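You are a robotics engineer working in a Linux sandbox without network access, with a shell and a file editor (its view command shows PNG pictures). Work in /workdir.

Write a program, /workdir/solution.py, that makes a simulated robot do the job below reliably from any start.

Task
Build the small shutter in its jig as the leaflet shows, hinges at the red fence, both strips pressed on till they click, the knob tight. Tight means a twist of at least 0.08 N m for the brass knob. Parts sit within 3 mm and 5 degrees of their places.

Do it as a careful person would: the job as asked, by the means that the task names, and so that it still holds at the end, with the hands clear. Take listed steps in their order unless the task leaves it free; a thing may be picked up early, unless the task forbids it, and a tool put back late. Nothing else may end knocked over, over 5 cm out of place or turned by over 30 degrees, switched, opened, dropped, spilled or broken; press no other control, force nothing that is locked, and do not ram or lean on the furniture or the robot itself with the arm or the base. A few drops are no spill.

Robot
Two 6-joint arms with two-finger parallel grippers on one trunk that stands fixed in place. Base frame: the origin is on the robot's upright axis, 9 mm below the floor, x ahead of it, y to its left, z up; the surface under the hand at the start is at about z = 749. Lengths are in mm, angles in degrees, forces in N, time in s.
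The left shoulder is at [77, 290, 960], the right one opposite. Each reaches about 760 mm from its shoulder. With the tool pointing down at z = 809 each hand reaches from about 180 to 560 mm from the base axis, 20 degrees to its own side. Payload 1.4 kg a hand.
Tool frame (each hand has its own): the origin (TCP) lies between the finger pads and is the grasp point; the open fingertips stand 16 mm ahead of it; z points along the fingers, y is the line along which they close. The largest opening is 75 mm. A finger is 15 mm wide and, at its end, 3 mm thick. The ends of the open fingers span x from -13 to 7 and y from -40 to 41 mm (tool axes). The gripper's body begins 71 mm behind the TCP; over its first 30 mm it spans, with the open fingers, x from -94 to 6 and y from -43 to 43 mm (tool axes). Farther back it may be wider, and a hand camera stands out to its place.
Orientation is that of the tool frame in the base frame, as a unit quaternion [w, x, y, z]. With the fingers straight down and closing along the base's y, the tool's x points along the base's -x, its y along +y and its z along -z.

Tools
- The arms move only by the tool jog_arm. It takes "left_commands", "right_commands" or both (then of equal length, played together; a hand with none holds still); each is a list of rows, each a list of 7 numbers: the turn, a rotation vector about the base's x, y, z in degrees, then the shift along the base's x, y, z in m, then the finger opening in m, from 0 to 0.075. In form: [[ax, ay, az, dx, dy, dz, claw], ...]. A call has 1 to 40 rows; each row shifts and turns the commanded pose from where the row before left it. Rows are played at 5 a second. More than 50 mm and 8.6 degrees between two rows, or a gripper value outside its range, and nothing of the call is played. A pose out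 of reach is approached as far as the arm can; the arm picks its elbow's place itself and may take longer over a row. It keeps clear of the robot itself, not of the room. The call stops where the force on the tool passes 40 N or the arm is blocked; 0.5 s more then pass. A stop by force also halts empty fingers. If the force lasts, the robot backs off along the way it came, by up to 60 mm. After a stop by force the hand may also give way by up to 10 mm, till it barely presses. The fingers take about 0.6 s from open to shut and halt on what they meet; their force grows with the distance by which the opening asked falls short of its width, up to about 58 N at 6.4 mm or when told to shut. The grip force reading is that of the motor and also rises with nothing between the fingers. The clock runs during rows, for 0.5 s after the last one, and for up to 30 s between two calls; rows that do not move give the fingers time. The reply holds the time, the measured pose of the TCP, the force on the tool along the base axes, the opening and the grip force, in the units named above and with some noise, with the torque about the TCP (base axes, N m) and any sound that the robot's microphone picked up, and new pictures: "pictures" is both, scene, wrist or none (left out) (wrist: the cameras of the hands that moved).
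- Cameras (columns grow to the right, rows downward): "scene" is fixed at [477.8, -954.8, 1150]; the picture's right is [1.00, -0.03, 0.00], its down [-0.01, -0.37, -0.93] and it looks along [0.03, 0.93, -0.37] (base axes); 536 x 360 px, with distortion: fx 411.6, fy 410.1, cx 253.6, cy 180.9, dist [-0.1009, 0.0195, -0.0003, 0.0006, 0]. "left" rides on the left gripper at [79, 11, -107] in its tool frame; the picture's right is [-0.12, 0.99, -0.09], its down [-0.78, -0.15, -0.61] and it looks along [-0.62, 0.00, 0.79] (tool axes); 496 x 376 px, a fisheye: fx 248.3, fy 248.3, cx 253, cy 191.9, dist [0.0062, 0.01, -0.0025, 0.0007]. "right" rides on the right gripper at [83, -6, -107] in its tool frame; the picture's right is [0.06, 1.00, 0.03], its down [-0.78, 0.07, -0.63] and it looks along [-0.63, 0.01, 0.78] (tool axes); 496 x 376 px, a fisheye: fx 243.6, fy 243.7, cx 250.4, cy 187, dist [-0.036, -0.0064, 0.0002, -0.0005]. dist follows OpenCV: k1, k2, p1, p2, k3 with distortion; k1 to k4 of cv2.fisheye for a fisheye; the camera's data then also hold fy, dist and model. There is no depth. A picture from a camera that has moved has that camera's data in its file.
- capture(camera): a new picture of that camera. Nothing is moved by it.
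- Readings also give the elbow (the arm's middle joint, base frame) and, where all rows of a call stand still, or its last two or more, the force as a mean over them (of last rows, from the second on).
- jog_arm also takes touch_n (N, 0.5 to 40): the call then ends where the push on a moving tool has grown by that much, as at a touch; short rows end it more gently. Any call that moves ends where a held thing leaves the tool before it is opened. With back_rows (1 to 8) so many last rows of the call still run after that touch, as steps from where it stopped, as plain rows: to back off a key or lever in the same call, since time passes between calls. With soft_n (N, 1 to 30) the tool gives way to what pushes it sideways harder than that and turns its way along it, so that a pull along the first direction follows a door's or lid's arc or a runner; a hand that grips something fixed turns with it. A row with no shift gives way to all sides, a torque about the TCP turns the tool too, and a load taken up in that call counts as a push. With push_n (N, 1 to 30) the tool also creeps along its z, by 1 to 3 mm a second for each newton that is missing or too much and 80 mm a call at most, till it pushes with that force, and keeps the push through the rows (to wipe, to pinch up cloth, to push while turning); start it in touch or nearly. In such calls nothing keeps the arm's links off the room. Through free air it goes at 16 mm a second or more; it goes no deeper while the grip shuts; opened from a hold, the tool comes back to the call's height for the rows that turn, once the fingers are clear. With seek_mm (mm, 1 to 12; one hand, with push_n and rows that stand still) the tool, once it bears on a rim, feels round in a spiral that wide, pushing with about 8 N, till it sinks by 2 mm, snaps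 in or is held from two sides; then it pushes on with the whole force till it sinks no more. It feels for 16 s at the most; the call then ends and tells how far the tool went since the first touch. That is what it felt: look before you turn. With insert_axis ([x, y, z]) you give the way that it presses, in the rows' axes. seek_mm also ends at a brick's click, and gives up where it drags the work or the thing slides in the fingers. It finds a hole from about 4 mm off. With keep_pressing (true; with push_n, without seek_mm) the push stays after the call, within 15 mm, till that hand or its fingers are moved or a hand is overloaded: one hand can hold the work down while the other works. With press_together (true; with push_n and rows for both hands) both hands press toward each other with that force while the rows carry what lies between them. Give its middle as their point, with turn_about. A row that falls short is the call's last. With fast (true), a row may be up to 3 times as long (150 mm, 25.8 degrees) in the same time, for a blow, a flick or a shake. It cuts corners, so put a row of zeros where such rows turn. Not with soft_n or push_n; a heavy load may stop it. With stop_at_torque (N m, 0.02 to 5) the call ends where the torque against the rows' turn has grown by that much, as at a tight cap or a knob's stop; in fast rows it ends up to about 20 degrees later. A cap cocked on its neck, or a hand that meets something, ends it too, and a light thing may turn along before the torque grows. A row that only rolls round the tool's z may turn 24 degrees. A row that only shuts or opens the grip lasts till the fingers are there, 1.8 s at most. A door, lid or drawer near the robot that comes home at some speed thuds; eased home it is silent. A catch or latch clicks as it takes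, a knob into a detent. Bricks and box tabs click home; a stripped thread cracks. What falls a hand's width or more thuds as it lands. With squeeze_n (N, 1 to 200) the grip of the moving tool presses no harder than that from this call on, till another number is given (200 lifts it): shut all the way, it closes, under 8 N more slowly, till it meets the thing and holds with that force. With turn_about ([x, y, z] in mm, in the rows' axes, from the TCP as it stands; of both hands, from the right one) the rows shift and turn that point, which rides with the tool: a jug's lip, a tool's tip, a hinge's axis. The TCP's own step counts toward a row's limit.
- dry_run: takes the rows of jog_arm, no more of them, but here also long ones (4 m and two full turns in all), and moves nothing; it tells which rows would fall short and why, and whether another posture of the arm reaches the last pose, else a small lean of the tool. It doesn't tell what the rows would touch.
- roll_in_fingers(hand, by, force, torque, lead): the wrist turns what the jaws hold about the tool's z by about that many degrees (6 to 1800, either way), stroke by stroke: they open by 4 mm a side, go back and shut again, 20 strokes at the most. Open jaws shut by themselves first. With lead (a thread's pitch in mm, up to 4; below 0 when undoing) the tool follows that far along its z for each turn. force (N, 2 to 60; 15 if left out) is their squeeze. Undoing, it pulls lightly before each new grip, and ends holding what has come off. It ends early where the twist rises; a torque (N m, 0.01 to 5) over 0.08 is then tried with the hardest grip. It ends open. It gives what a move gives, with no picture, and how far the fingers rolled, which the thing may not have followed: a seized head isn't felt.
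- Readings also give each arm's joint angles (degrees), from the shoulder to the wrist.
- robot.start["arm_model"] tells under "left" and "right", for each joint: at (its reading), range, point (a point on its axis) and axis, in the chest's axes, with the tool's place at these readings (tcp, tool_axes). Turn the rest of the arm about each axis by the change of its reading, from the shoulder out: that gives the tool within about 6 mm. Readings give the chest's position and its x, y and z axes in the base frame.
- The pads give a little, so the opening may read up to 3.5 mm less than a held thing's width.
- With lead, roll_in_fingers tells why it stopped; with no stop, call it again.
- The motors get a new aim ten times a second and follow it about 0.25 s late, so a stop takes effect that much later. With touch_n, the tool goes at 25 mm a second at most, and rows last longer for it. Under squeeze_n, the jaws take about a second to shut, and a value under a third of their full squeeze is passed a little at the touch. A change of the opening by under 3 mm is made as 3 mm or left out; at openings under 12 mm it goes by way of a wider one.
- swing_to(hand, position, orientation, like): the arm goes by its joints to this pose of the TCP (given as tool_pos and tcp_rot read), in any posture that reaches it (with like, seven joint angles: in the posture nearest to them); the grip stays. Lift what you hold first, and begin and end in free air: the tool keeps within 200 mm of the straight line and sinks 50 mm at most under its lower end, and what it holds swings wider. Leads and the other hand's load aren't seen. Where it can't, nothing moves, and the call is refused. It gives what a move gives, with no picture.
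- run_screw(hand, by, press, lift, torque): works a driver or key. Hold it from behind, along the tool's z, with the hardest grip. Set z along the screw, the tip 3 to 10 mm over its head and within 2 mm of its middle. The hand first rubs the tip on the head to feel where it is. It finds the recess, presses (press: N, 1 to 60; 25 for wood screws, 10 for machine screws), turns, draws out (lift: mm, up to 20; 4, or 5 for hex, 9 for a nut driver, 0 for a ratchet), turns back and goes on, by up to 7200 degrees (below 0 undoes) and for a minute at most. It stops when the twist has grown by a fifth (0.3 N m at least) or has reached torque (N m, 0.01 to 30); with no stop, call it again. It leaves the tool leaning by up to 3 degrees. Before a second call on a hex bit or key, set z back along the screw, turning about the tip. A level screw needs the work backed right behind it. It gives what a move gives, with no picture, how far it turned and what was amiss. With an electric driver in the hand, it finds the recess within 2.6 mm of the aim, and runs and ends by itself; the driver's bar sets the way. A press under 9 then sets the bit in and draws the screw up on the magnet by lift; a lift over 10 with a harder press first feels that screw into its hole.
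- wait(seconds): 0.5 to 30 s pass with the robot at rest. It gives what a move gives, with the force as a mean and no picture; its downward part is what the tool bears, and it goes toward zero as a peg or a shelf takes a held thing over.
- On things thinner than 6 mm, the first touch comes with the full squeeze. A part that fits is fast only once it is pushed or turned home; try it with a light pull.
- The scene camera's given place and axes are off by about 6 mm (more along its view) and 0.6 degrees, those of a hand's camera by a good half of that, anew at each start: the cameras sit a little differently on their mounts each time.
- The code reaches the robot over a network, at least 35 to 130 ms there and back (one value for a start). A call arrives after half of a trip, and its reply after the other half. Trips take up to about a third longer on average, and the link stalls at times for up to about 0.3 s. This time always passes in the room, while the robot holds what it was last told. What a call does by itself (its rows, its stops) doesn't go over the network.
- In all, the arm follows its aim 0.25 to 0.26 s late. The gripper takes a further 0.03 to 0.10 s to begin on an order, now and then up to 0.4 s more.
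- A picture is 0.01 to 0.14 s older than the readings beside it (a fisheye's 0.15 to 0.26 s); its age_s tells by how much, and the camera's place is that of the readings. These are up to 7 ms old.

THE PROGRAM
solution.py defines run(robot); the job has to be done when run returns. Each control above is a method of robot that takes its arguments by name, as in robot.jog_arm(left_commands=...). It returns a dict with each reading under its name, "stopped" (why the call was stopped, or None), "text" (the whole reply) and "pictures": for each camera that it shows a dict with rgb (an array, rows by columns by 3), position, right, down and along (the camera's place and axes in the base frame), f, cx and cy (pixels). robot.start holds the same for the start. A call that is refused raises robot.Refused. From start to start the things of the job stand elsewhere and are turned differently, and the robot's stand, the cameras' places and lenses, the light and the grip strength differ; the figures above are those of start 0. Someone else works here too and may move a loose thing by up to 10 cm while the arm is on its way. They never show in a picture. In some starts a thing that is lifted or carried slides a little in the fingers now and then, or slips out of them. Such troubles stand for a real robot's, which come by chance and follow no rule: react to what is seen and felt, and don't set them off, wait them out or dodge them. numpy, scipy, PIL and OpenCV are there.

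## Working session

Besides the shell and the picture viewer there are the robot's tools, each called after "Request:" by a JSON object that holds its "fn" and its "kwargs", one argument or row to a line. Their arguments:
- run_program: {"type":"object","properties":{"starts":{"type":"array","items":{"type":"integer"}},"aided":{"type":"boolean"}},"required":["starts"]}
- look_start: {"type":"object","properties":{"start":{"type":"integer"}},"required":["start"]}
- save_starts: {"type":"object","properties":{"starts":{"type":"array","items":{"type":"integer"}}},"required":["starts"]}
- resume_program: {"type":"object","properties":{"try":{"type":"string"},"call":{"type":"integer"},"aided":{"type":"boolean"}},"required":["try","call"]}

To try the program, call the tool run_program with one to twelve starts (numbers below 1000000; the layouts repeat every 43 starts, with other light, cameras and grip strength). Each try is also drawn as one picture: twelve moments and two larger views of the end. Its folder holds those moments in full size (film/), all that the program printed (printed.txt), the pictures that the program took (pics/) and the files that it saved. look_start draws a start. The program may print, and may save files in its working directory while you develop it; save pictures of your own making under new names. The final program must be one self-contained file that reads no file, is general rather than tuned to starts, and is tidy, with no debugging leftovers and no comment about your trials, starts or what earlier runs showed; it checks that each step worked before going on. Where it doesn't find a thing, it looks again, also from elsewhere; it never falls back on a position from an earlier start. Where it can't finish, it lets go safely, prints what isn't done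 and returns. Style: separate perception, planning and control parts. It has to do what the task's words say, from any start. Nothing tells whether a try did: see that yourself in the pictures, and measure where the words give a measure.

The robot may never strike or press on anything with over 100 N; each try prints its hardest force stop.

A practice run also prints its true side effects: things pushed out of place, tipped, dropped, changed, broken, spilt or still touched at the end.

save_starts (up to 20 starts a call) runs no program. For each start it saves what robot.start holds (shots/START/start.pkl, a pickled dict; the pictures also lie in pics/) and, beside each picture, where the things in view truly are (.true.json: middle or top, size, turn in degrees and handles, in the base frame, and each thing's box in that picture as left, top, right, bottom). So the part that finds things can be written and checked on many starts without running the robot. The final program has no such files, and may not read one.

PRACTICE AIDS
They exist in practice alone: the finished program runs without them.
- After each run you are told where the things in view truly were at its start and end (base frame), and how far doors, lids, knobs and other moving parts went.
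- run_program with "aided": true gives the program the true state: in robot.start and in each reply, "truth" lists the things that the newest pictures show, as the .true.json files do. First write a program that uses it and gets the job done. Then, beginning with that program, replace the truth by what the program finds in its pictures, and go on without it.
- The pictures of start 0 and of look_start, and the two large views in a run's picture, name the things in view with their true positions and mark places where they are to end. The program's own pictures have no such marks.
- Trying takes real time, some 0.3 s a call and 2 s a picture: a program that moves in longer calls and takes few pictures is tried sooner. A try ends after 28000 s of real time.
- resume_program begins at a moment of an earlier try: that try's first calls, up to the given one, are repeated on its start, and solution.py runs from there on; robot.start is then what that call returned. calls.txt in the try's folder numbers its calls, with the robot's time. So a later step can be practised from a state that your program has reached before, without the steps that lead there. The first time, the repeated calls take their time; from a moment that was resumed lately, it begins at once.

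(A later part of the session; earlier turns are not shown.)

```bash
cd /workdir && wc -l src/* tools/* && cat src/a_geometry.py
```

```text
   378 src/a_geometry.py
   493 src/b_perception.py
   274 src/c_finder.py
   159 src/d_planning.py
   396 src/e_transfer.py
   169 src/f_control.py
   120 src/g_survey.py
   328 src/h_handling.py
   105 src/i_job.py
    57 tools/ard.py
    81 tools/ba.py
    60 tools/ba1.py
    44 tools/ba2.py
    15 tools/build.py
    20 tools/cam.py
    17 tools/cmd.py
    26 tools/cover.py
    16 tools/crop.py
    69 tools/dev.py
    72 tools/devhooks.py
     5 tools/ed.py
    75 tools/explib.py
    52 tools/kin.py
    22 tools/lay.py
    24 tools/mklayouts.py
    19 tools/mont.py
    10 tools/mv.py
     7 tools/ov.py
    14 tools/pl.py
    17 tools/plot.py
    24 tools/poses.py
    16 tools/res.py
    21 tools/sm.py
    37 tools/sv.py
     8 tools/tr.py
     8 tools/truth.py
  3258 total
"""Builds the small shutter in its jig: stiles, cross rails, slats, strips, knob.

Parts of this file: geometry, perception, planning, control, and the job itself.
Lengths are in mm and angles in degrees. A pose is a 4 x 4 matrix, a twist is a shift and a rotation vector.
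"""
import itertools
from types import SimpleNamespace

import cv2
import numpy as np
from scipy.spatial import ConvexHull
from scipy.spatial.transform import Rotation

HANDS = ('left', 'right')
OTHER = {'left': 'right', 'right': 'left'}
OPEN = 75.0

# ======================================================================================================================
# Geometry: poses, the arms' kinematics and the shapes of things
# ======================================================================================================================


def shift(x=0.0, y=0.0, z=0.0):
    x, y, z = np.broadcast_arrays(x, y, z)
    pose = np.zeros(x.shape + (4, 4)) + np.eye(4)
    pose[..., 0, 3], pose[..., 1, 3], pose[..., 2, 3] = x, y, z
    return pose


def turn(axis, angle):
    angle = np.radians(angle)
    i, j = {'x': (1, 2), 'y': (2, 0), 'z': (0, 1)}[axis]
    pose = np.zeros(np.shape(angle) + (4, 4)) + np.eye(4)
    pose[..., i, i] = pose[..., j, j] = np.cos(angle)
    pose[..., j, i] = np.sin(angle)
    pose[..., i, j] = -pose[..., j, i]
    return pose


def inv(pose):
    return np.linalg.inv(pose)


def norm(vectors):
    return np.linalg.norm(vectors, axis=-1)


def unit(vectors):
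    return vectors / (norm(vectors)[..., None] + 1e-12)


def apply(pose, points):
    return np.asarray(points) @ pose[:3, :3].T + pose[:3, 3]


def from_twist(twist):
    pose = shift(*twist[:3])
    pose[:3, :3] = Rotation.from_rotvec(twist[3:], degrees=True).as_matrix()
    return pose


def to_twist(pose):
    return np.r_[pose[:3, 3], Rotation.from_matrix(pose[:3, :3]).as_rotvec(degrees=True)]


def adjoint(pose):
    """Carries a twist from a frame into that frame's parent."""
    matrix = np.zeros((6, 6))
    matrix[:3, :3] = matrix[3:, 3:] = pose[:3, :3]
    matrix[:3, 3:] = np.radians(np.cross(pose[:3, 3], pose[:3, :3].T).T)
    return matrix


SHOULDER = {'left': np.array([60.0, 300.0, 959.8]), 'right': np.array([60.0, -300.0, 959.8])}
SHOULDER_OUT, UPPER_ARM, FOREARM, ELBOW_OUT, WRIST = 20.0, 264.0, 245.0, 60.0, 73.7
TOOL = np.array([44.0, 0.0, 166.4])
JOINT_AXES = 'zyyyxz'
LINKS = [shift(SHOULDER_OUT), shift(z=UPPER_ARM), shift(-ELBOW_OUT, 0, FOREARM), shift(z=WRIST), shift(), shift(*TOOL)]
JOINT_LOW = np.array([-100.0, -40.0, 22.0, -85.0, -85.0, -115.0])
JOINT_HIGH = np.array([100.0, 110.0, 139.0, 85.0, 85.0, 115.0])


def joint_frames(hand, joints):
    """The frames of the six joints and, last, of the tool."""
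    frames = [shift(*SHOULDER[hand])]
    for k, axis in enumerate(JOINT_AXES):
        frames.append(frames[-1] @ turn(axis, joints[..., k]) @ LINKS[k])
    return frames


def forward(hand, joints):
    return joint_frames(hand, np.asarray(joints, float))[-1]


def backward(hand, tool):
    """Joint angles for one or many tool poses; NaN where the arm is too short."""
    wrist = tool[..., :3, 3] - tool[..., :3, :3] @ TOOL - SHOULDER[hand]
    swing = np.arctan2(wrist[..., 1], wrist[..., 0])
    axes = turn('z', -np.degrees(swing)) @ tool
    pitch = np.arctan2(axes[..., 0, 2], axes[..., 2, 2]) % (2 * np.pi)
    out = norm(wrist[..., :2]) - SHOULDER_OUT - WRIST * np.sin(pitch)
    up = wrist[..., 2] - WRIST * np.cos(pitch)
    lower = np.hypot(FOREARM, ELBOW_OUT)
    cosine = (out ** 2 + up ** 2 - UPPER_ARM ** 2 - lower ** 2) / (2 * UPPER_ARM * lower)
    bend = np.arccos(np.where(np.abs(cosine) <= 1, cosine, np.nan))
    lift = np.arctan2(out, up) - np.arctan2(lower * np.sin(bend), UPPER_ARM + lower * cosine)
    elbow = bend + np.arctan2(ELBOW_OUT, FOREARM)
    side = np.arcsin(np.clip(-axes[..., 1, 2], -1, 1))
    roll = np.arctan2(axes[..., 1, 0], axes[..., 1, 1])
    return np.degrees(np.stack([swing, lift, elbow, pitch - lift - elbow, side, roll], -1))


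def joint_room(joints):
    """Degrees left to the nearest joint limit; below zero for a posture that the arm can't take."""
    return np.nan_to_num(np.minimum(joints - JOINT_LOW, JOINT_HIGH - joints).min(-1), nan=-99.0)


def body_room(tool):
    """How far tool poses are from where the robot stops the hand or its camera before its own stand."""
    rooms = []
    for point, corner in (([-TOOL[0], 0, 0, 1], [245, 300, 890]), ([85, 0, -110, 1], [195, 450, 872])):
        rooms.append((np.abs((tool @ point)[..., :3]) - corner).max(-1))
    return np.minimum(*rooms)


def joint_twists(frames):
    """The twist in the base frame that one degree of each joint makes."""
    return np.array([adjoint(frame)[:, 3 + 'xyz'.index(axis)] for frame, axis in zip(frames, JOINT_AXES)]).T


def weight_torques(frames):
    """Roughly the torque in N m that the arm's own weight puts on each joint."""
    at = np.array([frame[:3, 3] for frame in frames])
    centres = np.vstack([(at[1:4] + at[2:5]) / 2, apply(frames[6], [[-44, 0, -136], [-30, 0, -90]])])
    weights = 9.81e-3 * np.array([1.2, 1.0, 0.45, 0.4, 0.8])
    torques = np.zeros(6)
    for k in range(1, 6):
        lever = weights[k - 1:] @ (centres[k - 1:] - at[k])
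        torques[k] = frames[k][:2, 'xyz'.index(JOINT_AXES[k])] @ [-lever[1], lever[0]]
    return torques


WOOD, GREEN, RED, BRASS, STEEL, PAPER, DARK = range(7)
LIGHTNESS = np.array([0.0, 0.15, -0.3, 0.0, 0.0, 0.3, -1.5])
COOLNESS = np.array([-0.4, 0.12, -1.0, -0.6, 0.0, -0.03, 0.0])


class Shape:
    """A union of convex pieces, with sample points along the edges that a camera can see."""

    def __init__(self, half=(0, 0, 0)):
        self.half = np.array(half, float)
        self.corners, self.faces, self.material, self.creased, self.samples = [], [], [], [], []

    def hull(self, corners, material, creased=True):
        corners = np.array(list(corners), float)
        self.corners.append(corners)
        self.faces.append(np.unique(ConvexHull(corners).equations.round(5), axis=0))
        self.material.append(material)
        self.creased.append(creased)

    def box(self, xs, ys, zs, material, creased=True):
        self.hull(itertools.product(xs, ys, zs), material, creased)

    def line(self, start, end, radius=0.0, material=-1):
        """Sample rows: point, tangent, radius of a rounded edge, material to one side (for holes), length."""
        start, end = np.array(start, float), np.array(end, float)
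        length = norm(end - start)
        count = max(1, int(length / np.clip(length / 8, 3, 7)))
        points = start + np.outer((np.arange(count) + 0.5) / count, end - start)
        return np.c_[points, np.tile([*unit(end - start), radius, material, length], (count, 1))]

    def rounded(self, start, end, radius):
        self.samples += [self.line(start, end, radius), self.line(end, start, radius)]

    def rod(self, start, end, radius, material, outlined=True):
        across = np.linalg.svd([np.subtract(end, start)])[2][1:]
        ring = radius * turn('z', np.arange(8) * 45.0)[:, :2, 0] @ across
        self.hull(np.vstack([ring + start, ring + end]), material, creased=False)
        if outlined:
            self.rounded(start, end, radius)

    def hole(self, x, radius):
        for ring, z in itertools.product(turn('z', np.arange(10) * 36.0), (0, 2 * self.half[2])):
            tangent = ring[:3, 1] if z else -ring[:3, 1]
            self.samples.append([[*(ring[:3, 0] * radius + [x, 0, z]), *-tangent, 0, DARK, 2 * radius]])

    def finish(self):
        """Finds the creases and puts the origin in the middle of the main body."""
        most = max(len(faces) for faces in self.faces)
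        self.planes = np.array([np.resize(faces, (most, 4)) for faces in self.faces], np.float32)
        for corners, faces in itertools.compress(zip(self.corners, self.faces), self.creased):
            for one, two in itertools.combinations(faces, 2):
                ends = corners[np.abs(np.c_[corners, np.ones(len(corners))] @ np.c_[one, two]).max(1) < 0.01]
                if len(ends) == 2:
                    rows = self.line(*ends)
                    for a, b in ((one[:3], two[:3]), (two[:3], one[:3])):
                        beyond = 0.3 * unit(b - (a @ b) * a) - 0.03 * a
                        rows = rows[self.distance(rows[:, :3] + beyond) > 0]
                    self.samples.append(rows)
        middle = np.array([0, 0, self.half[2]])
        self.samples = np.vstack(self.samples)
        self.samples[:, :3] -= middle
        self.corners = [corners - middle for corners in self.corners]
        self.planes[..., 3] += self.planes[..., :3] @ middle
        self.material = np.array(self.material)
        self.points = np.vstack(self.corners + [self.samples[:, :3]])
        self.low, self.high = self.points.min(0), self.points.max(0)
        return self

    def distance(self, points):
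        """Signed distance of points from the shape, a little short near corners."""
        return (self.planes[..., :3] @ points.T.astype(np.float32) + self.planes[..., 3:]).max(1).min(0)

    def cast(self, origin, rays):
        """Which of the rays hit the shape, how far along, on which piece and on a face with which normal."""
        rays = np.where(rays == 0, 1e-9, rays)
        ends = (np.array([self.low, self.high]) - origin)[:, None] / rays
        index = np.flatnonzero(np.maximum(ends.min(0).max(1), 0) < ends.max(0).min(1))
        rate = self.planes[..., :3] @ rays[index].T.astype(np.float32) + np.float32(1e-12)
        along = -(self.planes @ np.r_[origin, 1]).astype(np.float32)[..., None] / rate
        entries = np.where(rate < 0, along, -np.inf)
        entry = entries.max(1)
        entry[(entry < 0) | (entry > np.where(rate > 0, along, np.inf).min(1))] = np.inf
        hit = np.flatnonzero(np.isfinite(entry.min(0)))
        piece = entry.argmin(0)[hit]
        return index[hit], entry[piece, hit], piece, self.planes[piece, entries[piece, :, hit].argmax(1), :3]


# The kit at its nominal size. Long parts lie along their x. The jig's y points to the red fence.
JIG_FLOOR, JIG_RIM = 10.0, 19.8
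STILE_Y, STILE_TOP, LAP_TOP, DOWEL_X, DOWEL_TOP, STUD_TOP = 81.4, 29.8, 14.2, 138.65, 35.7, 45.5
SLOT_MOUTHS = -90.85 + 28.11 * np.arange(8)
SLOT_LEAN, SLAT_LEAN, KNOB_THREAD = 28.0, 33.0, 4.0
RACK_PITCH, RACK_FLOOR, REST_TOP = 30.2, 5.7, 13.0


def stile_shape(hinged):
    shape = Shape((155, 15.5, STILE_TOP / 2))
    inner = -1 if hinged else 1
    slotted = (6.7 * inner, 15.5 * inner)
    shape.box((-122.1, 122.1), (-15.5 * inner, slotted[0]), (0, STILE_TOP), GREEN)
    shape.box((-122.1, 122.1), slotted, (0, 3.5), GREEN)
    slope = np.tan(np.radians(SLOT_LEAN))
    walls = [[(-122.1, 3.5), (-122.1, STILE_TOP)]]
    for mouth, side in itertools.product(SLOT_MOUTHS, (-1, 1)):
        walls.append([(mouth + side * width - slope * depth, STILE_TOP - depth)
                      for width, depth in ((5.3, 0), (3.25, 5.5), (3.25, STILE_TOP - 3.5))])
    walls.append([(122.1, 3.5), (122.1, STILE_TOP)])
    for left, right in zip(walls[::2], walls[1::2]):
        shape.hull([(x, y, z) for x, z in left + right for y in slotted], GREEN)
    for end in (-1, 1):
        shape.box((122.1 * end, 155 * end), (-15.5, 15.5), (0, LAP_TOP), GREEN)
        shape.rod((DOWEL_X * end, 0, LAP_TOP), (DOWEL_X * end, 0, DOWEL_TOP - 1), 3.8, WOOD)
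        if hinged:
            shape.rod((62 * end, 18.5, 27), (103 * end, 18.5, 27), 3.0, BRASS, outlined=False)
            shape.box((62 * end, 103 * end), (15, 17), (12, 30.3), BRASS, creased=False)
    if not hinged:
        shape.rod((0, 0, STILE_TOP), (0, 0, STUD_TOP), 2.5, STEEL, outlined=False)
    return shape.finish()


def bar_shape(half, holes):
    shape = Shape(half)
    shape.box((-half[0], half[0]), (-half[1], half[1]), (0, 2 * half[2]), GREEN)
    for x, radius in holes:
        shape.hole(x, radius)
    return shape.finish()


def slat_shape():
    shape = Shape((73.6, 2.5, 14))
    arc = [(2.5 * np.cos(a), 11.5 + 2.5 * np.sin(a)) for a in np.radians([0, 40, 75, 105, 140, 180])]
    section = [(y, 14 + z) for y, z in arc] + [(-y, 14 - z) for y, z in arc]
    shape.hull([(x, y, z) for x in (-73.6, 73.6) for y, z in section], GREEN, creased=False)
    for z in (2.5, 25.5):
        shape.rounded((-73.6, 0, z), (73.6, 0, z), 2.5)
    for x, (one, two) in itertools.product((-73.6, 73.6), zip(section, np.roll(section, 1, 0))):
        shape.samples.append(shape.line((x, *one), (x, *two)))
    return shape.finish()


def knob_shape():
    shape = Shape((13.5, 13.5, 13))
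    ring = turn('z', np.arange(12) * 30.0)[:, :3, 0]
    shape.hull(np.vstack([ring * r + [0, 0, z] for r, z in ((9, 16.6), (12.6, 18.5), (13.6, 21), (12.6, 23.5), (9, 25.4), (3, 26))]), BRASS, creased=False)
    shape.rod((0, 0, 0), (0, 0, 17), 9.0, BRASS)
    for spoke in turn('z', np.arange(24) * 15.0):
        shape.rounded(*apply(spoke, [[9, -0.5, 21], [9, 0.5, 21]]), 4.5)
    return shape.finish()


def jig_shape():
    shape = Shape((167.2, 109, 0))
    shape.box((-167.2, 167.2), (-109, 109), (0, JIG_FLOOR), WOOD)
    fence = [(0, JIG_FLOOR), (0, JIG_RIM - 3), (2.9, JIG_RIM), (11.6, JIG_RIM), (11.6, JIG_FLOOR)]
    for side in (-1, 1):
        shape.hull([(x, side * (97.4 + d), z) for x in (-167.2, 167.2) for d, z in fence], RED if side > 0 else WOOD)
        shape.hull([(side * (155.6 + d), y, z) for y in (-97.4, 97.4) for d, z in fence], WOOD)
        shape.hull([(side * x, end * (65.5 - d), z) for x in (125.8, 151.3) for end in (-1, 1) for d, z in fence[:3]],
                   WOOD)
    return shape.finish()


def stand_shape(half, floor, bars, top):
    """A plate with two bars across the parts that it carries."""
    shape = Shape((*half, 0))
    shape.box((-half[0], half[0]), (-half[1], half[1]), (0, floor), WOOD)
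    for side in (-1, 1):
        shape.box(np.multiply(bars, side), (-half[1], half[1]), (floor, top), WOOD)
    return shape.finish()


def leaflet_shape(half_width):
    """The leaning card and its prop; the origin is the middle of its foot."""
    shape = Shape((half_width, 0, 0))
    profile = np.array([(0, 0), (0.58, 1.28), (0.93, 0)]) * half_width
    shape.hull([(x, y, z) for x in (-half_width, half_width) for y, z in profile], PAPER)
    return shape.finish()


FINGER_OUTLINE = np.array([(6.4, 23.1, -50.5), (6.1, 14.85, -29.8), (5.9, 7.6, -11.9), (5.8, 2.75, 15.7),
                           (4.6, 0.6, 16.4), (-5.55, 0.4, 16.1), (-18.2, 0.37, 1.85), (-45, 2.1, -28.15)])
FINGERTIP = 16.0


def finger_shape(side):
    """One finger in tool axes, with its pad at y = 0."""
    shape = Shape()
    levels = [(FINGERTIP, -5.7, 3), (-12, -31, 7.6), (-29, -50, 15), (-40, -95, 20), (-52, -95, 24), (-71, -95, 26)]
    for pair in zip(levels, levels[1:]):
        shape.hull([(x, y * side, z) for z, back, thick in pair for x in (back, 6) for y in (0, thick)], DARK)
    return shape.finish()


def palm_shape():
    """The gripper's body and its camera, in the tool frame."""
    shape = Shape()
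    shape.box((-95, 9), (-45, 45), (-90, -56), DARK)
    shape.box((-76, -12), (-32, 32), (-200, -90), DARK)
    shape.box((-12, 80), (-12, 12), (-124, -108), DARK)
    shape.hull([(x, y, z) for x, z in ((70, -115), (93, -97), (111, -119), (88, -137)) for y in (-26, 26)], DARK)
    return shape.finish()


def link_shape(xs, ys, zs):
    shape = Shape()
    shape.box(xs, ys, zs, DARK)
    return shape.finish()


SHAPES = {
    'hinged stile': stile_shape(True),
    'studded stile': stile_shape(False),
    'cross rail': bar_shape((96.9, 15.75, 7.55), [(-STILE_Y, 4.1), (STILE_Y, 4.1)]),
    'two-hole strip': bar_shape((155, 15.5, 3.5), [(-DOWEL_X, 4.1), (DOWEL_X, 4.1)]),
    'three-hole strip': bar_shape((155, 15.5, 3.5), [(-DOWEL_X, 4.1), (DOWEL_X, 4.1), (0, 3.2)]),
    'slat': slat_shape(),
    'knob': knob_shape(),
    'jig': jig_shape(),
    'rack': stand_shape((48.5, 118), RACK_FLOOR, (35, 48.5), 16.5),
    'rest': stand_shape((114, 57), 4, (105, 114), REST_TOP),
    'leaflet': leaflet_shape(340),
}
FINGERS = {side: finger_shape(side) for side in (-1, 1)}
PALM = palm_shape()
WRIST_MOTORS = link_shape((-92, 35), (-36, 36), (-105, 35))
FOREARM_TUBE = link_shape((-32, 32), (-35, 35), (-FOREARM - 30, 30))
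CHEST = link_shape((-100, 135), (-410, 410), (870, 925))


def hand_bodies(tool, gap):
    return [(FINGERS[side], tool @ shift(y=side * gap / 2)) for side in (-1, 1)] + [(PALM, tool)]


def arm_bodies(frames, gap):
    """The shapes and poses of a hand and of the links behind it."""
    return hand_bodies(frames[6], gap) + [(WRIST_MOTORS, frames[4]), (FOREARM_TUBE, frames[3])]
```

```bash
cd /workdir && cat src/b_perception.py
```

```text
# ======================================================================================================================
# Perception: pictures, one filter for the places of things and the errors of the arms, and finding things
# ======================================================================================================================


def read_joints(hand, reply):
    """The joint angles of a reply in this file's convention, sharpened by the tool position read with them."""
    joints = np.array(reply[hand + '_joint angles'], float)[[0, 1, 3, 4, 5, 6]] - [0, 0, 0, 0, 90, 0]
    if hand == 'left':
        joints[[0, 4, 5]] *= -1
    frames = joint_frames(hand, joints)
    at = frames[6][:3, 3]
    rates = (adjoint(shift(*-at)) @ joint_twists(frames))[:3]
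    return joints + rates.T @ np.linalg.solve(rates @ rates.T + 8 * np.eye(3), reply[hand + '_tool_pos'] - at)


def resample(image, pixels, order=cv2.INTER_LINEAR):
    """The image at a two-dimensional array of pixel positions."""
    return cv2.remap(image, pixels.astype(np.float32), None, order)


class Lens:
    def __init__(self, picture):
        self.focal = np.array([picture['f'], picture.get('fy', picture['f'])])
        self.centre = np.array([picture['cx'], picture['cy']])
        self.bend = np.r_[picture['dist'][::-1], 1]
        self.size = picture['rgb'].shape[:2]

    def project(self, points):
        radius = np.hypot(points[..., 0], points[..., 1]) + 1e-9
        angle = np.minimum(np.arctan2(radius, points[..., 2]), 1.6)
        return points[..., :2] * (angle * np.polyval(self.bend, angle ** 2) / radius)[..., None] * self.focal + self.centre

    def clear_field(self, bodies):
        """The pixels inside the lens's circle that none of the bodies (posed in the camera frame) covers."""
        covered = np.ones(self.size, np.uint8)
        cv2.circle(covered, np.int32(self.centre), self.size[1] // 2 - 5, 0, -1)
        for shape, pose in bodies:
            for corners in shape.corners:
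                ends = apply(pose, corners)
                points = np.linspace(ends[:, None], ends[None], 7).reshape(-1, 3)
                points = points[unit(points)[:, 2] > 0.25]
                if len(points) > 2 and norm(ends).min() > 35:
                    cv2.fillConvexPoly(covered, cv2.convexHull(np.int32(self.project(points).round())), 1)
        covered[[0, -1]] = 1
        return 1 - cv2.dilate(covered, np.ones((7, 7), np.uint8))


class View:
    """A picture of a hand camera, with the posture of both arms when it was taken."""

    def __init__(self, hand, picture, joints, gaps):
        self.hand, self.joints, self.gaps, self.picture = hand, joints, gaps, picture
        red, green, blue = cv2.split(cv2.GaussianBlur(picture['rgb'].astype(np.float32), (0, 0), 0.7) + 12)
        light = 0.3 * red + 0.59 * green + 0.11 * blue
        self.tones = cv2.merge([np.log(light), np.log(green * blue) / 2 - np.log(red), light, (green + blue) / 2 - red])
        self.blueness = np.log(blue / green)
        self.clear = None

    def slopes(self, blur):
        """Steps of lightness and coolness, indexed by tone, row, column and direction."""
        soft = cv2.GaussianBlur(self.tones[..., :2], (0, 0), blur)
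        steps = np.stack([cv2.Sobel(soft, -1, 1, 0), cv2.Sobel(soft, -1, 0, 1)], -1) * (2.5 * blur / 8)
        return np.ascontiguousarray(steps.transpose(2, 0, 1, 3))

    def steps_across(self, edges, pixels, reach=6.0):
        """For each edge sample, where the picture steps along its normal in the expected sense, and how strongly."""
        offsets = np.arange(-reach - 1, reach + 1.01, 0.5)
        line = pixels[:, None] + offsets[:, None] * edges.normal[:, None]
        along = edges.normal[:, None, ::-1] * [1.1, -1.1]
        profile = sum(resample(self.tones, line + k * along, cv2.INTER_CUBIC) for k in (-1, 0, 1)) / 3
        change = profile[:, 2:] - profile[:, :-2]
        size = np.hypot(change[..., 2], change[..., 3])
        before, here, after = size[:, :-2], size[:, 1:-1], size[:, 2:]
        expected = change[np.arange(len(pixels)), 1:-1, edges.tone] * edges.sense[:, None]
        strength = np.minimum(here / (profile[:, 2:-2, 2].clip(0) + 30), 0.15)
        strength *= (here > before) & (here >= after) & ((expected > 0.025) | (edges.sense[:, None] == 0)) & (strength > 0.02)
        fraction = (after - before) / np.maximum(2 * here - before - after, 1e-6)
        return offsets[2:-2] + 0.25 * fraction.clip(-1, 1), strength


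class Node:
    """A frame whose pose in its parent is estimated by the scene's filter."""

    def __init__(self, scene, parent, local, spread):
        self.scene, self.parent, self.local = scene, parent, local
        self.block = scene.enrol(self, spread)

    @property
    def pose(self):
        return self.parent.pose @ self.local if self.parent else self.local

    def own_twists(self):
        return adjoint(self.pose)

    def twists(self):
        """How this frame moves in the base frame with each number of the filter's state."""
        matrix = self.parent.twists() if self.parent else np.zeros((6, len(self.scene.doubt)))
        matrix[:, self.block] = self.own_twists()
        return matrix

    def nudge(self, change):
        self.local = self.local @ from_twist(change)


class Thing(Node):
    def __init__(self, scene, kind):
        super().__init__(scene, scene.table, np.eye(4), np.zeros(6))
        self.kind, self.shape, self.found = kind, SHAPES[kind], False

    @property
    def half(self):
        return self.shape.half * self.scene.scale

    @property
    def held(self):
        return isinstance(self.parent, Tool)

    def body(self, pose=None):
        return self.shape, (self.pose if pose is None else pose) @ np.diag([self.scene.scale] * 3 + [1])


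class Tool(Node):
    """Where a hand truly is: each joint has a fixed offset, sags under weight and has some play.

    As the elbow comes straight, the whole arm also strays by some millimetres.
    """
    PLAY = np.array([0.12, 0.06, 0.06, 0.09, 0.08, 0.08, 4.5, 4.5, 3.0])

    def __init__(self, scene, hand):
        self.hand, self.joints, self.gap, self.cache = hand, np.zeros(6), OPEN, (None, None, None)
        shoulder = Node(scene, None, shift(*SHOULDER[hand]) @ turn('y', -1), [1.2, 1.2, 1.5, 0.2, 0.35, 0.1])
        super().__init__(scene, shoulder, np.r_[np.zeros(6), 0, 0.06, 0.045, 0.3, 0.55, 1.1, 0 * self.PLAY],
                         [0.45, 0.3, 0.3, 2.4, 1.9, 2.2, 0, 0.02, 0.02, 0.12, 0.15, 0.4, *self.PLAY])

    def errors(self, joints):
        return self.local[:6] + self.local[6:12] * weight_torques(joint_frames(self.hand, joints)) + self.local[12:18]

    @staticmethod
    def straying(joints):
        return turn('z', joints[0])[:3, :3] * np.interp(joints[2], (22, 28, 40, 56), (1.4, 1, 0.45, 0))

    def frames_at(self, joints):
        mount = shift(*self.straying(joints) @ self.local[18:]) @ self.parent.pose @ shift(*-SHOULDER[self.hand])
        return [mount @ frame for frame in joint_frames(self.hand, joints + self.errors(joints))]

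    def roughly_for(self, poses):
        return backward(self.hand, shift(*SHOULDER[self.hand]) @ inv(self.parent.pose) @ poses) - self.local[:6]

    def joints_for(self, pose):
        """The readings at which the tool truly has this pose."""
        joints = self.roughly_for(pose)
        for _ in range(3):
            true = self.roughly_for(shift(*-self.straying(joints) @ self.local[18:]) @ pose) + self.local[:6]
            joints = true - self.errors(joints)
        return joints

    @property
    def frames(self):
        if self.cache[0] is not self.joints or self.cache[1] is not self.local:
            self.cache = self.joints, self.local, self.frames_at(self.joints)
        return self.cache[2]

    @property
    def pose(self):
        return self.frames[6]

    def bodies(self):
        return arm_bodies(self.frames, self.gap)

    def own_twists(self):
        twists = joint_twists(self.frames)
        return np.c_[twists, twists * weight_torques(self.frames), twists, np.eye(6, 3) @ self.straying(self.joints)]

    def nudge(self, change):
        self.local = self.local + change

    def follow(self, joints, gap):
        """Takes new readings; what was known about the play fades as the joints move."""
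        moved = np.abs(joints - self.joints)
        keep = np.exp(-np.r_[moved / 15, [moved[2] / 40] * 3] - norm(moved) / 100)
        play = np.arange(self.block.start + 12, self.block.stop)
        self.joints, self.gap, self.local = joints, gap, self.local * np.r_[np.ones(12), keep]
        doubt = self.scene.doubt
        doubt[play] *= keep[:, None]
        doubt[:, play] *= keep
        doubt[play, play] += (1 - keep ** 2) * self.PLAY ** 2


class Match:
    """How many samples of a thing's long and of its short edges were in view, and how many of them were seen."""

    def __init__(self, counts=(0, 0, 0, 0)):
        self.counts = np.array(counts, float)
        self.long, self.long_seen, self.short, self.short_seen = counts
        self.total, self.seen = self.long + self.short, self.long_seen + self.short_seen
        self.share = self.seen / max(self.total, 1)
        self.score = self.seen - 0.45 * self.total

    def __add__(self, other):
        return Match(self.counts + other.counts)


class Scene:
    """All that is believed about the bench and the arms, with one covariance; its first number is the kit's size."""

    def __init__(self, start):
        self.scale, self.doubt, self.nodes = 1.0, np.array([[0.025 ** 2]]), []
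        self.random = np.random.default_rng(0)
        self.table = Node(self, None, shift(z=740.0), [0, 0, 9, 0, 0, 0])
        self.tools, self.cameras, self.lenses, self.grey = {}, {}, {}, dict.fromkeys(HANDS, 0.0)
        for hand in HANDS:
            picture = start['pictures'][hand]
            tool = self.tools[hand] = Tool(self, hand)
            tool.joints = read_joints(hand, start)
            given = shift(*picture['position'])
            given[:3, :3] = Rotation.from_matrix(np.c_[picture['right'], picture['down'], picture['along']]).as_matrix()
            self.cameras[hand] = Node(self, tool, inv(forward(hand, tool.joints)) @ given, [2.5, 2.5, 3.5, .2, .2, .2])
            self.lenses[hand] = Lens(picture)
        first_joints = [tool.block.start for tool in self.tools.values()]
        self.doubt[np.ix_(first_joints, first_joints)] += SHARED_SWING_ERROR ** 2
        self.things = [Thing(self, kind) for kind in list(SHAPES) + ['cross rail'] + ['slat'] * 7]
        self.jig, self.bench = self.all('jig')[0], None

    def all(self, *kinds):
        return [thing for thing in self.things if thing.kind.endswith(kinds)]

    def known(self):
        return [thing for thing in self.things if thing.found]

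    def mark_bench(self):
        """Notes the outline of all that is known, in the jig's frame: within it there surely is bench."""
        points = np.vstack([apply(inv(self.jig.pose) @ thing.body()[1], thing.shape.points) for thing in self.known()])
        self.bench = points[ConvexHull(points[:, :2]).vertices]

    # ---- the filter

    def enrol(self, node, spread):
        block = slice(len(self.doubt), len(self.doubt) + len(spread))
        self.doubt = np.pad(self.doubt, (0, len(spread)))
        self.doubt[block, block] = np.diag(np.square(spread))
        self.nodes.append(node)
        return block

    def nudge(self, change):
        self.scale += change[0]
        for node in self.nodes:
            if change[node.block].any():
                node.nudge(change[node.block])

    def save(self):
        return self.scale, self.doubt.copy(), [dict(vars(node)) for node in self.nodes]

    def restore(self, saved):
        self.scale, self.doubt = saved[0], saved[1].copy()
        for node, fields in zip(self.nodes, saved[2]):
            vars(node).update(fields)

    def put(self, thing, parent, local, spread):
        """Believes a thing to be at this pose in its parent; the spread is given along the thing's own axes."""
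        thing.parent, thing.local, thing.found = parent, local, True
        grows = local[:3, 3] * ([0, 0, 1] if parent is self.table else isinstance(parent, Thing))
        relation = np.zeros((6, len(self.doubt)))
        relation[:3, 0] = grows @ local[:3, :3] / self.scale
        self.relate(thing, relation)
        self.loosen(thing, spread)

    def relate(self, thing, relation):
        self.doubt[thing.block] = relation @ self.doubt
        self.doubt[:, thing.block] = self.doubt @ relation.T

    def loosen(self, thing, spread, frame=None):
        """Allows that a thing has moved by about this much, along its own axes or those of the given frame."""
        motion = np.diag(spread) if frame is None else adjoint(inv(thing.pose) @ frame) * spread
        self.doubt[thing.block, thing.block] += motion @ motion.T

    def attach(self, thing, parent):
        """Lets a thing ride with another parent from where it is."""
        self.relate(thing, adjoint(inv(thing.pose)) @ (thing.twists() - parent.twists()))
        thing.parent, thing.local = parent, inv(parent.pose) @ thing.pose

    def relabel(self, thing, symmetry):
        """Describes a thing by another of its frames that look alike."""
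        self.relate(thing, adjoint(inv(symmetry)) @ np.eye(len(self.doubt))[thing.block])
        thing.local = thing.local @ symmetry

    def spread(self, thing, other):
        """The standard deviation of a thing's pose against another frame, along the thing's axes."""
        relation = adjoint(inv(thing.pose)) @ (thing.twists() - other.twists())
        return np.sqrt(np.abs(np.diag(relation @ self.doubt @ relation.T)))

    def constrain(self, thing, parent, local, spread):
        """Takes in that a thing must be about at this pose in the given frame."""
        relation = adjoint(inv(thing.pose)) @ (thing.twists() - parent.twists())
        gain = self.doubt @ relation.T @ inv(relation @ self.doubt @ relation.T + np.diag(np.square(spread)))
        self.nudge(gain @ to_twist(inv(thing.pose) @ parent.pose @ local))
        self.doubt -= gain @ relation @ self.doubt

    # ---- what a picture should show

    def enter(self, view):
        """Sets the arms as they were for this view and gives the pose of its camera."""
        for hand in HANDS:
            self.tools[hand].follow(view.joints[hand], view.gaps[hand])
        camera = self.cameras[view.hand].pose
        if view.clear is None:
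            bodies = self.tools[view.hand].bodies()[:3] + self.tools[OTHER[view.hand]].bodies() + [(CHEST, shift())]
            view.clear = self.lenses[view.hand].clear_field([(shape, inv(camera) @ pose) for shape, pose in bodies])
        return camera

    def cast(self, origin, rays):
        """What each ray meets first: how far along, which material and the normal there."""
        depth = (self.table.pose[2, 3] - origin[2]) / np.minimum(rays[:, 2], -1e-6)
        material, normal = np.full(len(rays), WOOD), np.tile([0.0, 0, 1], (len(rays), 1))
        for thing in self.known():
            shape, pose = thing.body()
            back = inv(pose)
            index, along, piece, facing = shape.cast(apply(back, origin), rays @ back[:3, :3].T)
            nearer = along < depth[index]
            index = index[nearer]
            depth[index], material[index] = along[nearer], shape.material[piece[nearer]]
            normal[index] = unit(facing[nearer] @ pose[:3, :3].T)
        return depth, material, normal

    def edges_at(self, hand, points, tangents):
        """Pixels and pixel normals of edge points in the camera frame, and how the pixels move with a twist there."""
        lens = self.lenses[hand]
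        pixels = lens.project(points)
        slide = np.stack([lens.project(points + step) - pixels for step in 0.01 * np.eye(3)], -1) * 100
        direction = np.einsum('nij,nj->ni', slide, tangents)
        spin = np.radians(np.cross(points[:, None], slide))
        return pixels, unit(direction)[:, ::-1] * [-1, 1], np.concatenate([slide, spin], -1)

    def outline(self, view, things, short=True):
        """The samples of the things' edges that should show in a view, and the step in tone to expect at each."""
        camera = self.enter(view)
        eye, rows = camera[:3, 3], []
        for number, thing in enumerate(things):
            pose, samples = inv(camera) @ thing.pose, thing.shape.samples
            rows.append(np.c_[apply(pose, samples[:, :3] * self.scale), samples[:, 3:6] @ pose[:3, :3].T,
                              samples[:, 6:], samples[:, :3] @ pose[:3, :3].T, np.full(len(samples), number)])
        rows = np.vstack(rows)
        across = np.cross(rows[:, 3:6], unit(rows[:, :3]))
        rows[:, :3] += self.scale * rows[:, 6:7] * unit(across)
        in_view = resample(view.clear, self.lenses[view.hand].project(rows[:, None, :3]), cv2.INTER_NEAREST)[:, 0]
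        rows = rows[(in_view > 0) & (norm(across) > 0.3) & (norm(rows[:, :3]) < 620) & (short | (rows[:, 8] > 40))]
        rays = rows[:, :3] @ camera[:3, :3].T
        rows = rows[(1 - self.cast(eye, rays)[0]) * norm(rays) < 0.8 + rows[:, 6]]

        points, count = rows[:, :3], len(rows)
        pixels, normal, motion = self.edges_at(view.hand, points, rows[:, 3:6])
        aside = unit(np.cross(rows[:, 3:6], points))
        aside *= 2.2 / np.einsum('ni,nij,nj->n', normal, motion[..., :3], aside)[:, None]
        rays = np.vstack([points - aside, points + aside]) @ camera[:3, :3].T
        depth, material, facing = self.cast(eye, rays)
        away = (depth[:, None] * rays).reshape(2, count, 3) - points @ camera[:3, :3].T
        material, facing = material.reshape(2, count), facing.reshape(2, count, 3)
        adjoins = (np.abs((away * facing).sum(-1)) < 0.2 + rows[:, 6] + (rows[:, 8] < 2.5)) & (norm(away) < 25)
        is_hole = rows[:, 7] >= 0
        material[1, is_hole & (material[1] == GREEN)] = DARK
        light = LIGHTNESS[material] + 0.7 * facing[..., 2].clip(0) - 0.25 * ~adjoins
        lighter, cooler = light[1] - light[0], COOLNESS[material[1]] - COOLNESS[material[0]]
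        tone = (np.abs(cooler) > 0.3).astype(int)
        step = np.where(tone, cooler, lighter)
        in_front = ~adjoins & (depth.reshape(2, count) < 1) & (facing[..., 2] < 0.99)
        shiny = (material == BRASS).sum(0) == 1
        use = adjoins.any(0) & ((np.abs(step) > 0.17) | shiny) & ~in_front.any(0) & (material != BRASS).any(0)
        tone[shiny], step[shiny] = 0, 0
        use &= ~((rows[:, 6] > 0) & adjoins.all(0) & (material[0] == material[1]))

        owner = rows[:, 12].astype(int)
        moves = np.zeros((count, 2, 6 * len(things) + 2))
        for number in range(len(things)):
            moves[owner == number, :, 6 * number:6 * number + 6] = motion[owner == number]
        moves[..., -2] = np.einsum('nij,nj->ni', motion[..., :3], rows[:, 9:12])
        moves[..., -1] = normal * -np.sign(lighter)[:, None]
        return SimpleNamespace(pixels=pixels[use], normal=normal[use], moves=moves[use], tone=tone[use],
                               sense=np.sign(step[use]), owner=owner[use], short=rows[use, 8] < 40,
                               trust=np.where((adjoins & (facing[..., 2] > 0.9) & (material != WOOD)).any(0), 1, 0.4)[use])

    # ---- fitting it to the picture

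    def align_roughly(self, view, edges, prior):
        """Searches the uncertain directions at random, on blurred pictures, for the best overlay of the edges."""
        values, vectors = np.linalg.eigh(prior)
        root = vectors * np.sqrt(values.clip(0))
        some = self.random.permutation(len(edges.pixels))[:350]
        moves = edges.moves[some] @ root
        normal = edges.normal[some]
        if np.percentile(norm(np.einsum('ni,nik->nk', normal, moves)), 97) < 1.5:
            return np.zeros(len(prior))
        modes = np.linalg.svd(moves.reshape(-1, len(prior)), full_matrices=False)[2][:6]
        moves, sense = moves @ modes.T, edges.sense[some, None]
        mean, scatter, limit = np.zeros(len(modes)), 1.5 * np.eye(len(modes)), np.array(view.clear.shape[::-1]) - 1
        for blur, count in ((3.5, 900), (2.5, 400), (1.7, 300), (1.2, 200), (1.0, 200)):
            tries = np.vstack([mean, 0 * mean, self.random.multivariate_normal(mean, scatter, count)])
            u, v = np.clip(edges.pixels[some, :, None] + moves @ tries.T + 0.5, 0, limit[:, None]).astype(int).swapaxes(0, 1)
            steps = np.einsum('nti,ni->nt', view.slopes(blur)[edges.tone[some, None], v, u], normal)
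            steps = np.where(sense, steps * sense, np.abs(steps))
            fit = np.where(view.clear[v, u], np.tanh(steps.clip(0) / 0.25), 0.3) * (1 + edges.tone[some, None])
            best = tries[np.argsort(0.004 * norm(tries) ** 2 - fit.mean(0))[:count // 25]]
            mean, scatter = best[:3].mean(0), 1.2 * np.cov(best.T) + 0.1 * scatter
        return root @ modes.T @ best[0]

    @staticmethod
    def align_finely(view, edges, prior, drawn_at, guess):
        """Robust least squares on the edges. Gives their information, its vector and which samples were seen."""
        rates = np.einsum('ni,nik->nk', edges.normal, edges.moves)
        offsets, strength = view.steps_across(edges, edges.pixels + edges.moves @ (guess - drawn_at))
        offsets += (rates @ guess)[:, None]
        every = np.arange(len(rates))
        for width in (2.5, 2.0, 1.5, 1.2, 1.0, 0.8, 0.8):
            miss = offsets - (rates @ guess)[:, None]
            choice = (strength * np.exp(-0.5 * (miss / (width + 0.5)) ** 2)).argmax(1)
            miss = np.where(strength[every, choice] > 0, miss[every, choice], 99)
            weight = edges.trust * (strength[every, choice] / 0.1).clip(0, 1) / (1 + (miss / width) ** 2) ** 2
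            seen = np.exp(-(miss / 1.2) ** 4)
            if width < 1:
                weight *= (np.bincount(edges.owner, seen) > 0.35 * np.bincount(edges.owner) + 2)[edges.owner]
            weighted = rates.T * weight / (0.7 * width) ** 2
            information, vector = weighted @ rates, weighted @ offsets[every, choice]
            guess = prior @ np.linalg.solve(np.eye(len(prior)) + information @ prior, vector)
        return information, vector, seen

    def absorb(self, view, draw, relation, noise):
        """One filter update from the edges that draw() predicts; relation ties their motion to the state."""
        prior = relation @ self.doubt @ relation.T + noise
        change = np.zeros(len(self.doubt))
        for attempt in range(3):
            edges = draw()
            if len(edges.pixels) < 6:
                self.nudge(-change)
                return edges, np.zeros(len(edges.pixels))
            drawn_at = relation @ change
            guess = drawn_at if attempt else self.align_roughly(view, edges, prior)
            information, vector, seen = self.align_finely(view, edges, prior, drawn_at, guess)
            gain = self.doubt @ relation.T @ inv(np.eye(len(prior)) + information @ prior)
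            self.nudge(gain @ vector - change)
            change = gain @ vector
            if np.abs(edges.moves @ (relation @ change - drawn_at)).max() < 2.5:
                break
        self.doubt -= gain @ information @ relation @ self.doubt
        self.doubt = (self.doubt + self.doubt.T) / 2
        return edges, seen

    def track(self, view, things, short=True):
        """Corrects the belief by the outlines of these things in a view, and tells how well each matched."""
        camera = self.enter(view)
        size = 6 * len(things) + 2
        relation, noise = np.zeros((size, len(self.doubt))), np.zeros((size, size))
        relation[-2, 0], noise[-1, -1] = 1, 0.25 ** 2
        camera_twists = self.cameras[view.hand].twists()
        for number, thing in enumerate(things):
            block = slice(6 * number, 6 * number + 6)
            relation[block] = adjoint(inv(camera)) @ (thing.twists() - camera_twists)
            seen_as = inv(camera) @ thing.pose
            blur = (0.1 + norm(seen_as[:3, 3]) / 1500) * MODEL_ROUGHNESS.get(thing.kind, 1)
            motion = adjoint(seen_as) * blur * np.r_[1, 1, 1, 40 / thing.half[[1, 0, 0]].clip(12)]
            noise[block, block] = motion @ motion.T
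        edges, seen = self.absorb(view, lambda: self.outline(view, things, short), relation, noise)
        matches = {}
        for number, thing in enumerate(things):
            long, short = (edges.owner == number) & ~edges.short, (edges.owner == number) & edges.short
            matches[thing] = Match((long.sum(), seen[long].sum(), short.sum(), seen[short].sum()))
        return matches

    def calibrate_mount(self, view):
        """Finds where the camera sits on the hand from the outline of the open fingers."""
        self.enter(view)
        camera, half_gap = self.cameras[view.hand], view.gaps[view.hand] / 2
        rows = np.vstack([Shape().line(a, b) for a, b in zip(FINGER_OUTLINE, FINGER_OUTLINE[1:])])
        points, tangents = rows[:, :3] + [0, half_gap, 0], rows[:, 3:6]
        points, tangents = np.r_[points, points * [1, -1, 1]], np.r_[tangents, tangents * [-1, 1, -1]]
        ones = np.ones(len(points), int)

        def draw():
            back = inv(camera.local)
            pixels, normal, moves = self.edges_at(view.hand, apply(back, points), tangents @ back[:3, :3].T)
            return SimpleNamespace(pixels=pixels, normal=normal, moves=moves, tone=0 * ones, sense=ones,
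                                   owner=0 * ones, trust=2 * ones)

        view.clear = np.ones_like(view.clear)
        self.absorb(view, draw, -np.eye(len(self.doubt))[camera.block], np.diag([0.02, 0.02, 0.1, 0, 0, 0]))
        view.clear = None
        on_fingers = [(6, y, z) for y in range(-30, 31, 10) for z in (-74, -78, -82)]
        self.grey[view.hand] = self.lenses[view.hand].project(apply(inv(camera.local), on_fingers))


SHARED_SWING_ERROR = 1.4
MODEL_ROUGHNESS = {'jig': 2, 'knob': 3, 'rack': 6}
FITTINGS = ('jig', 'rack', 'rest', 'leaflet')
```

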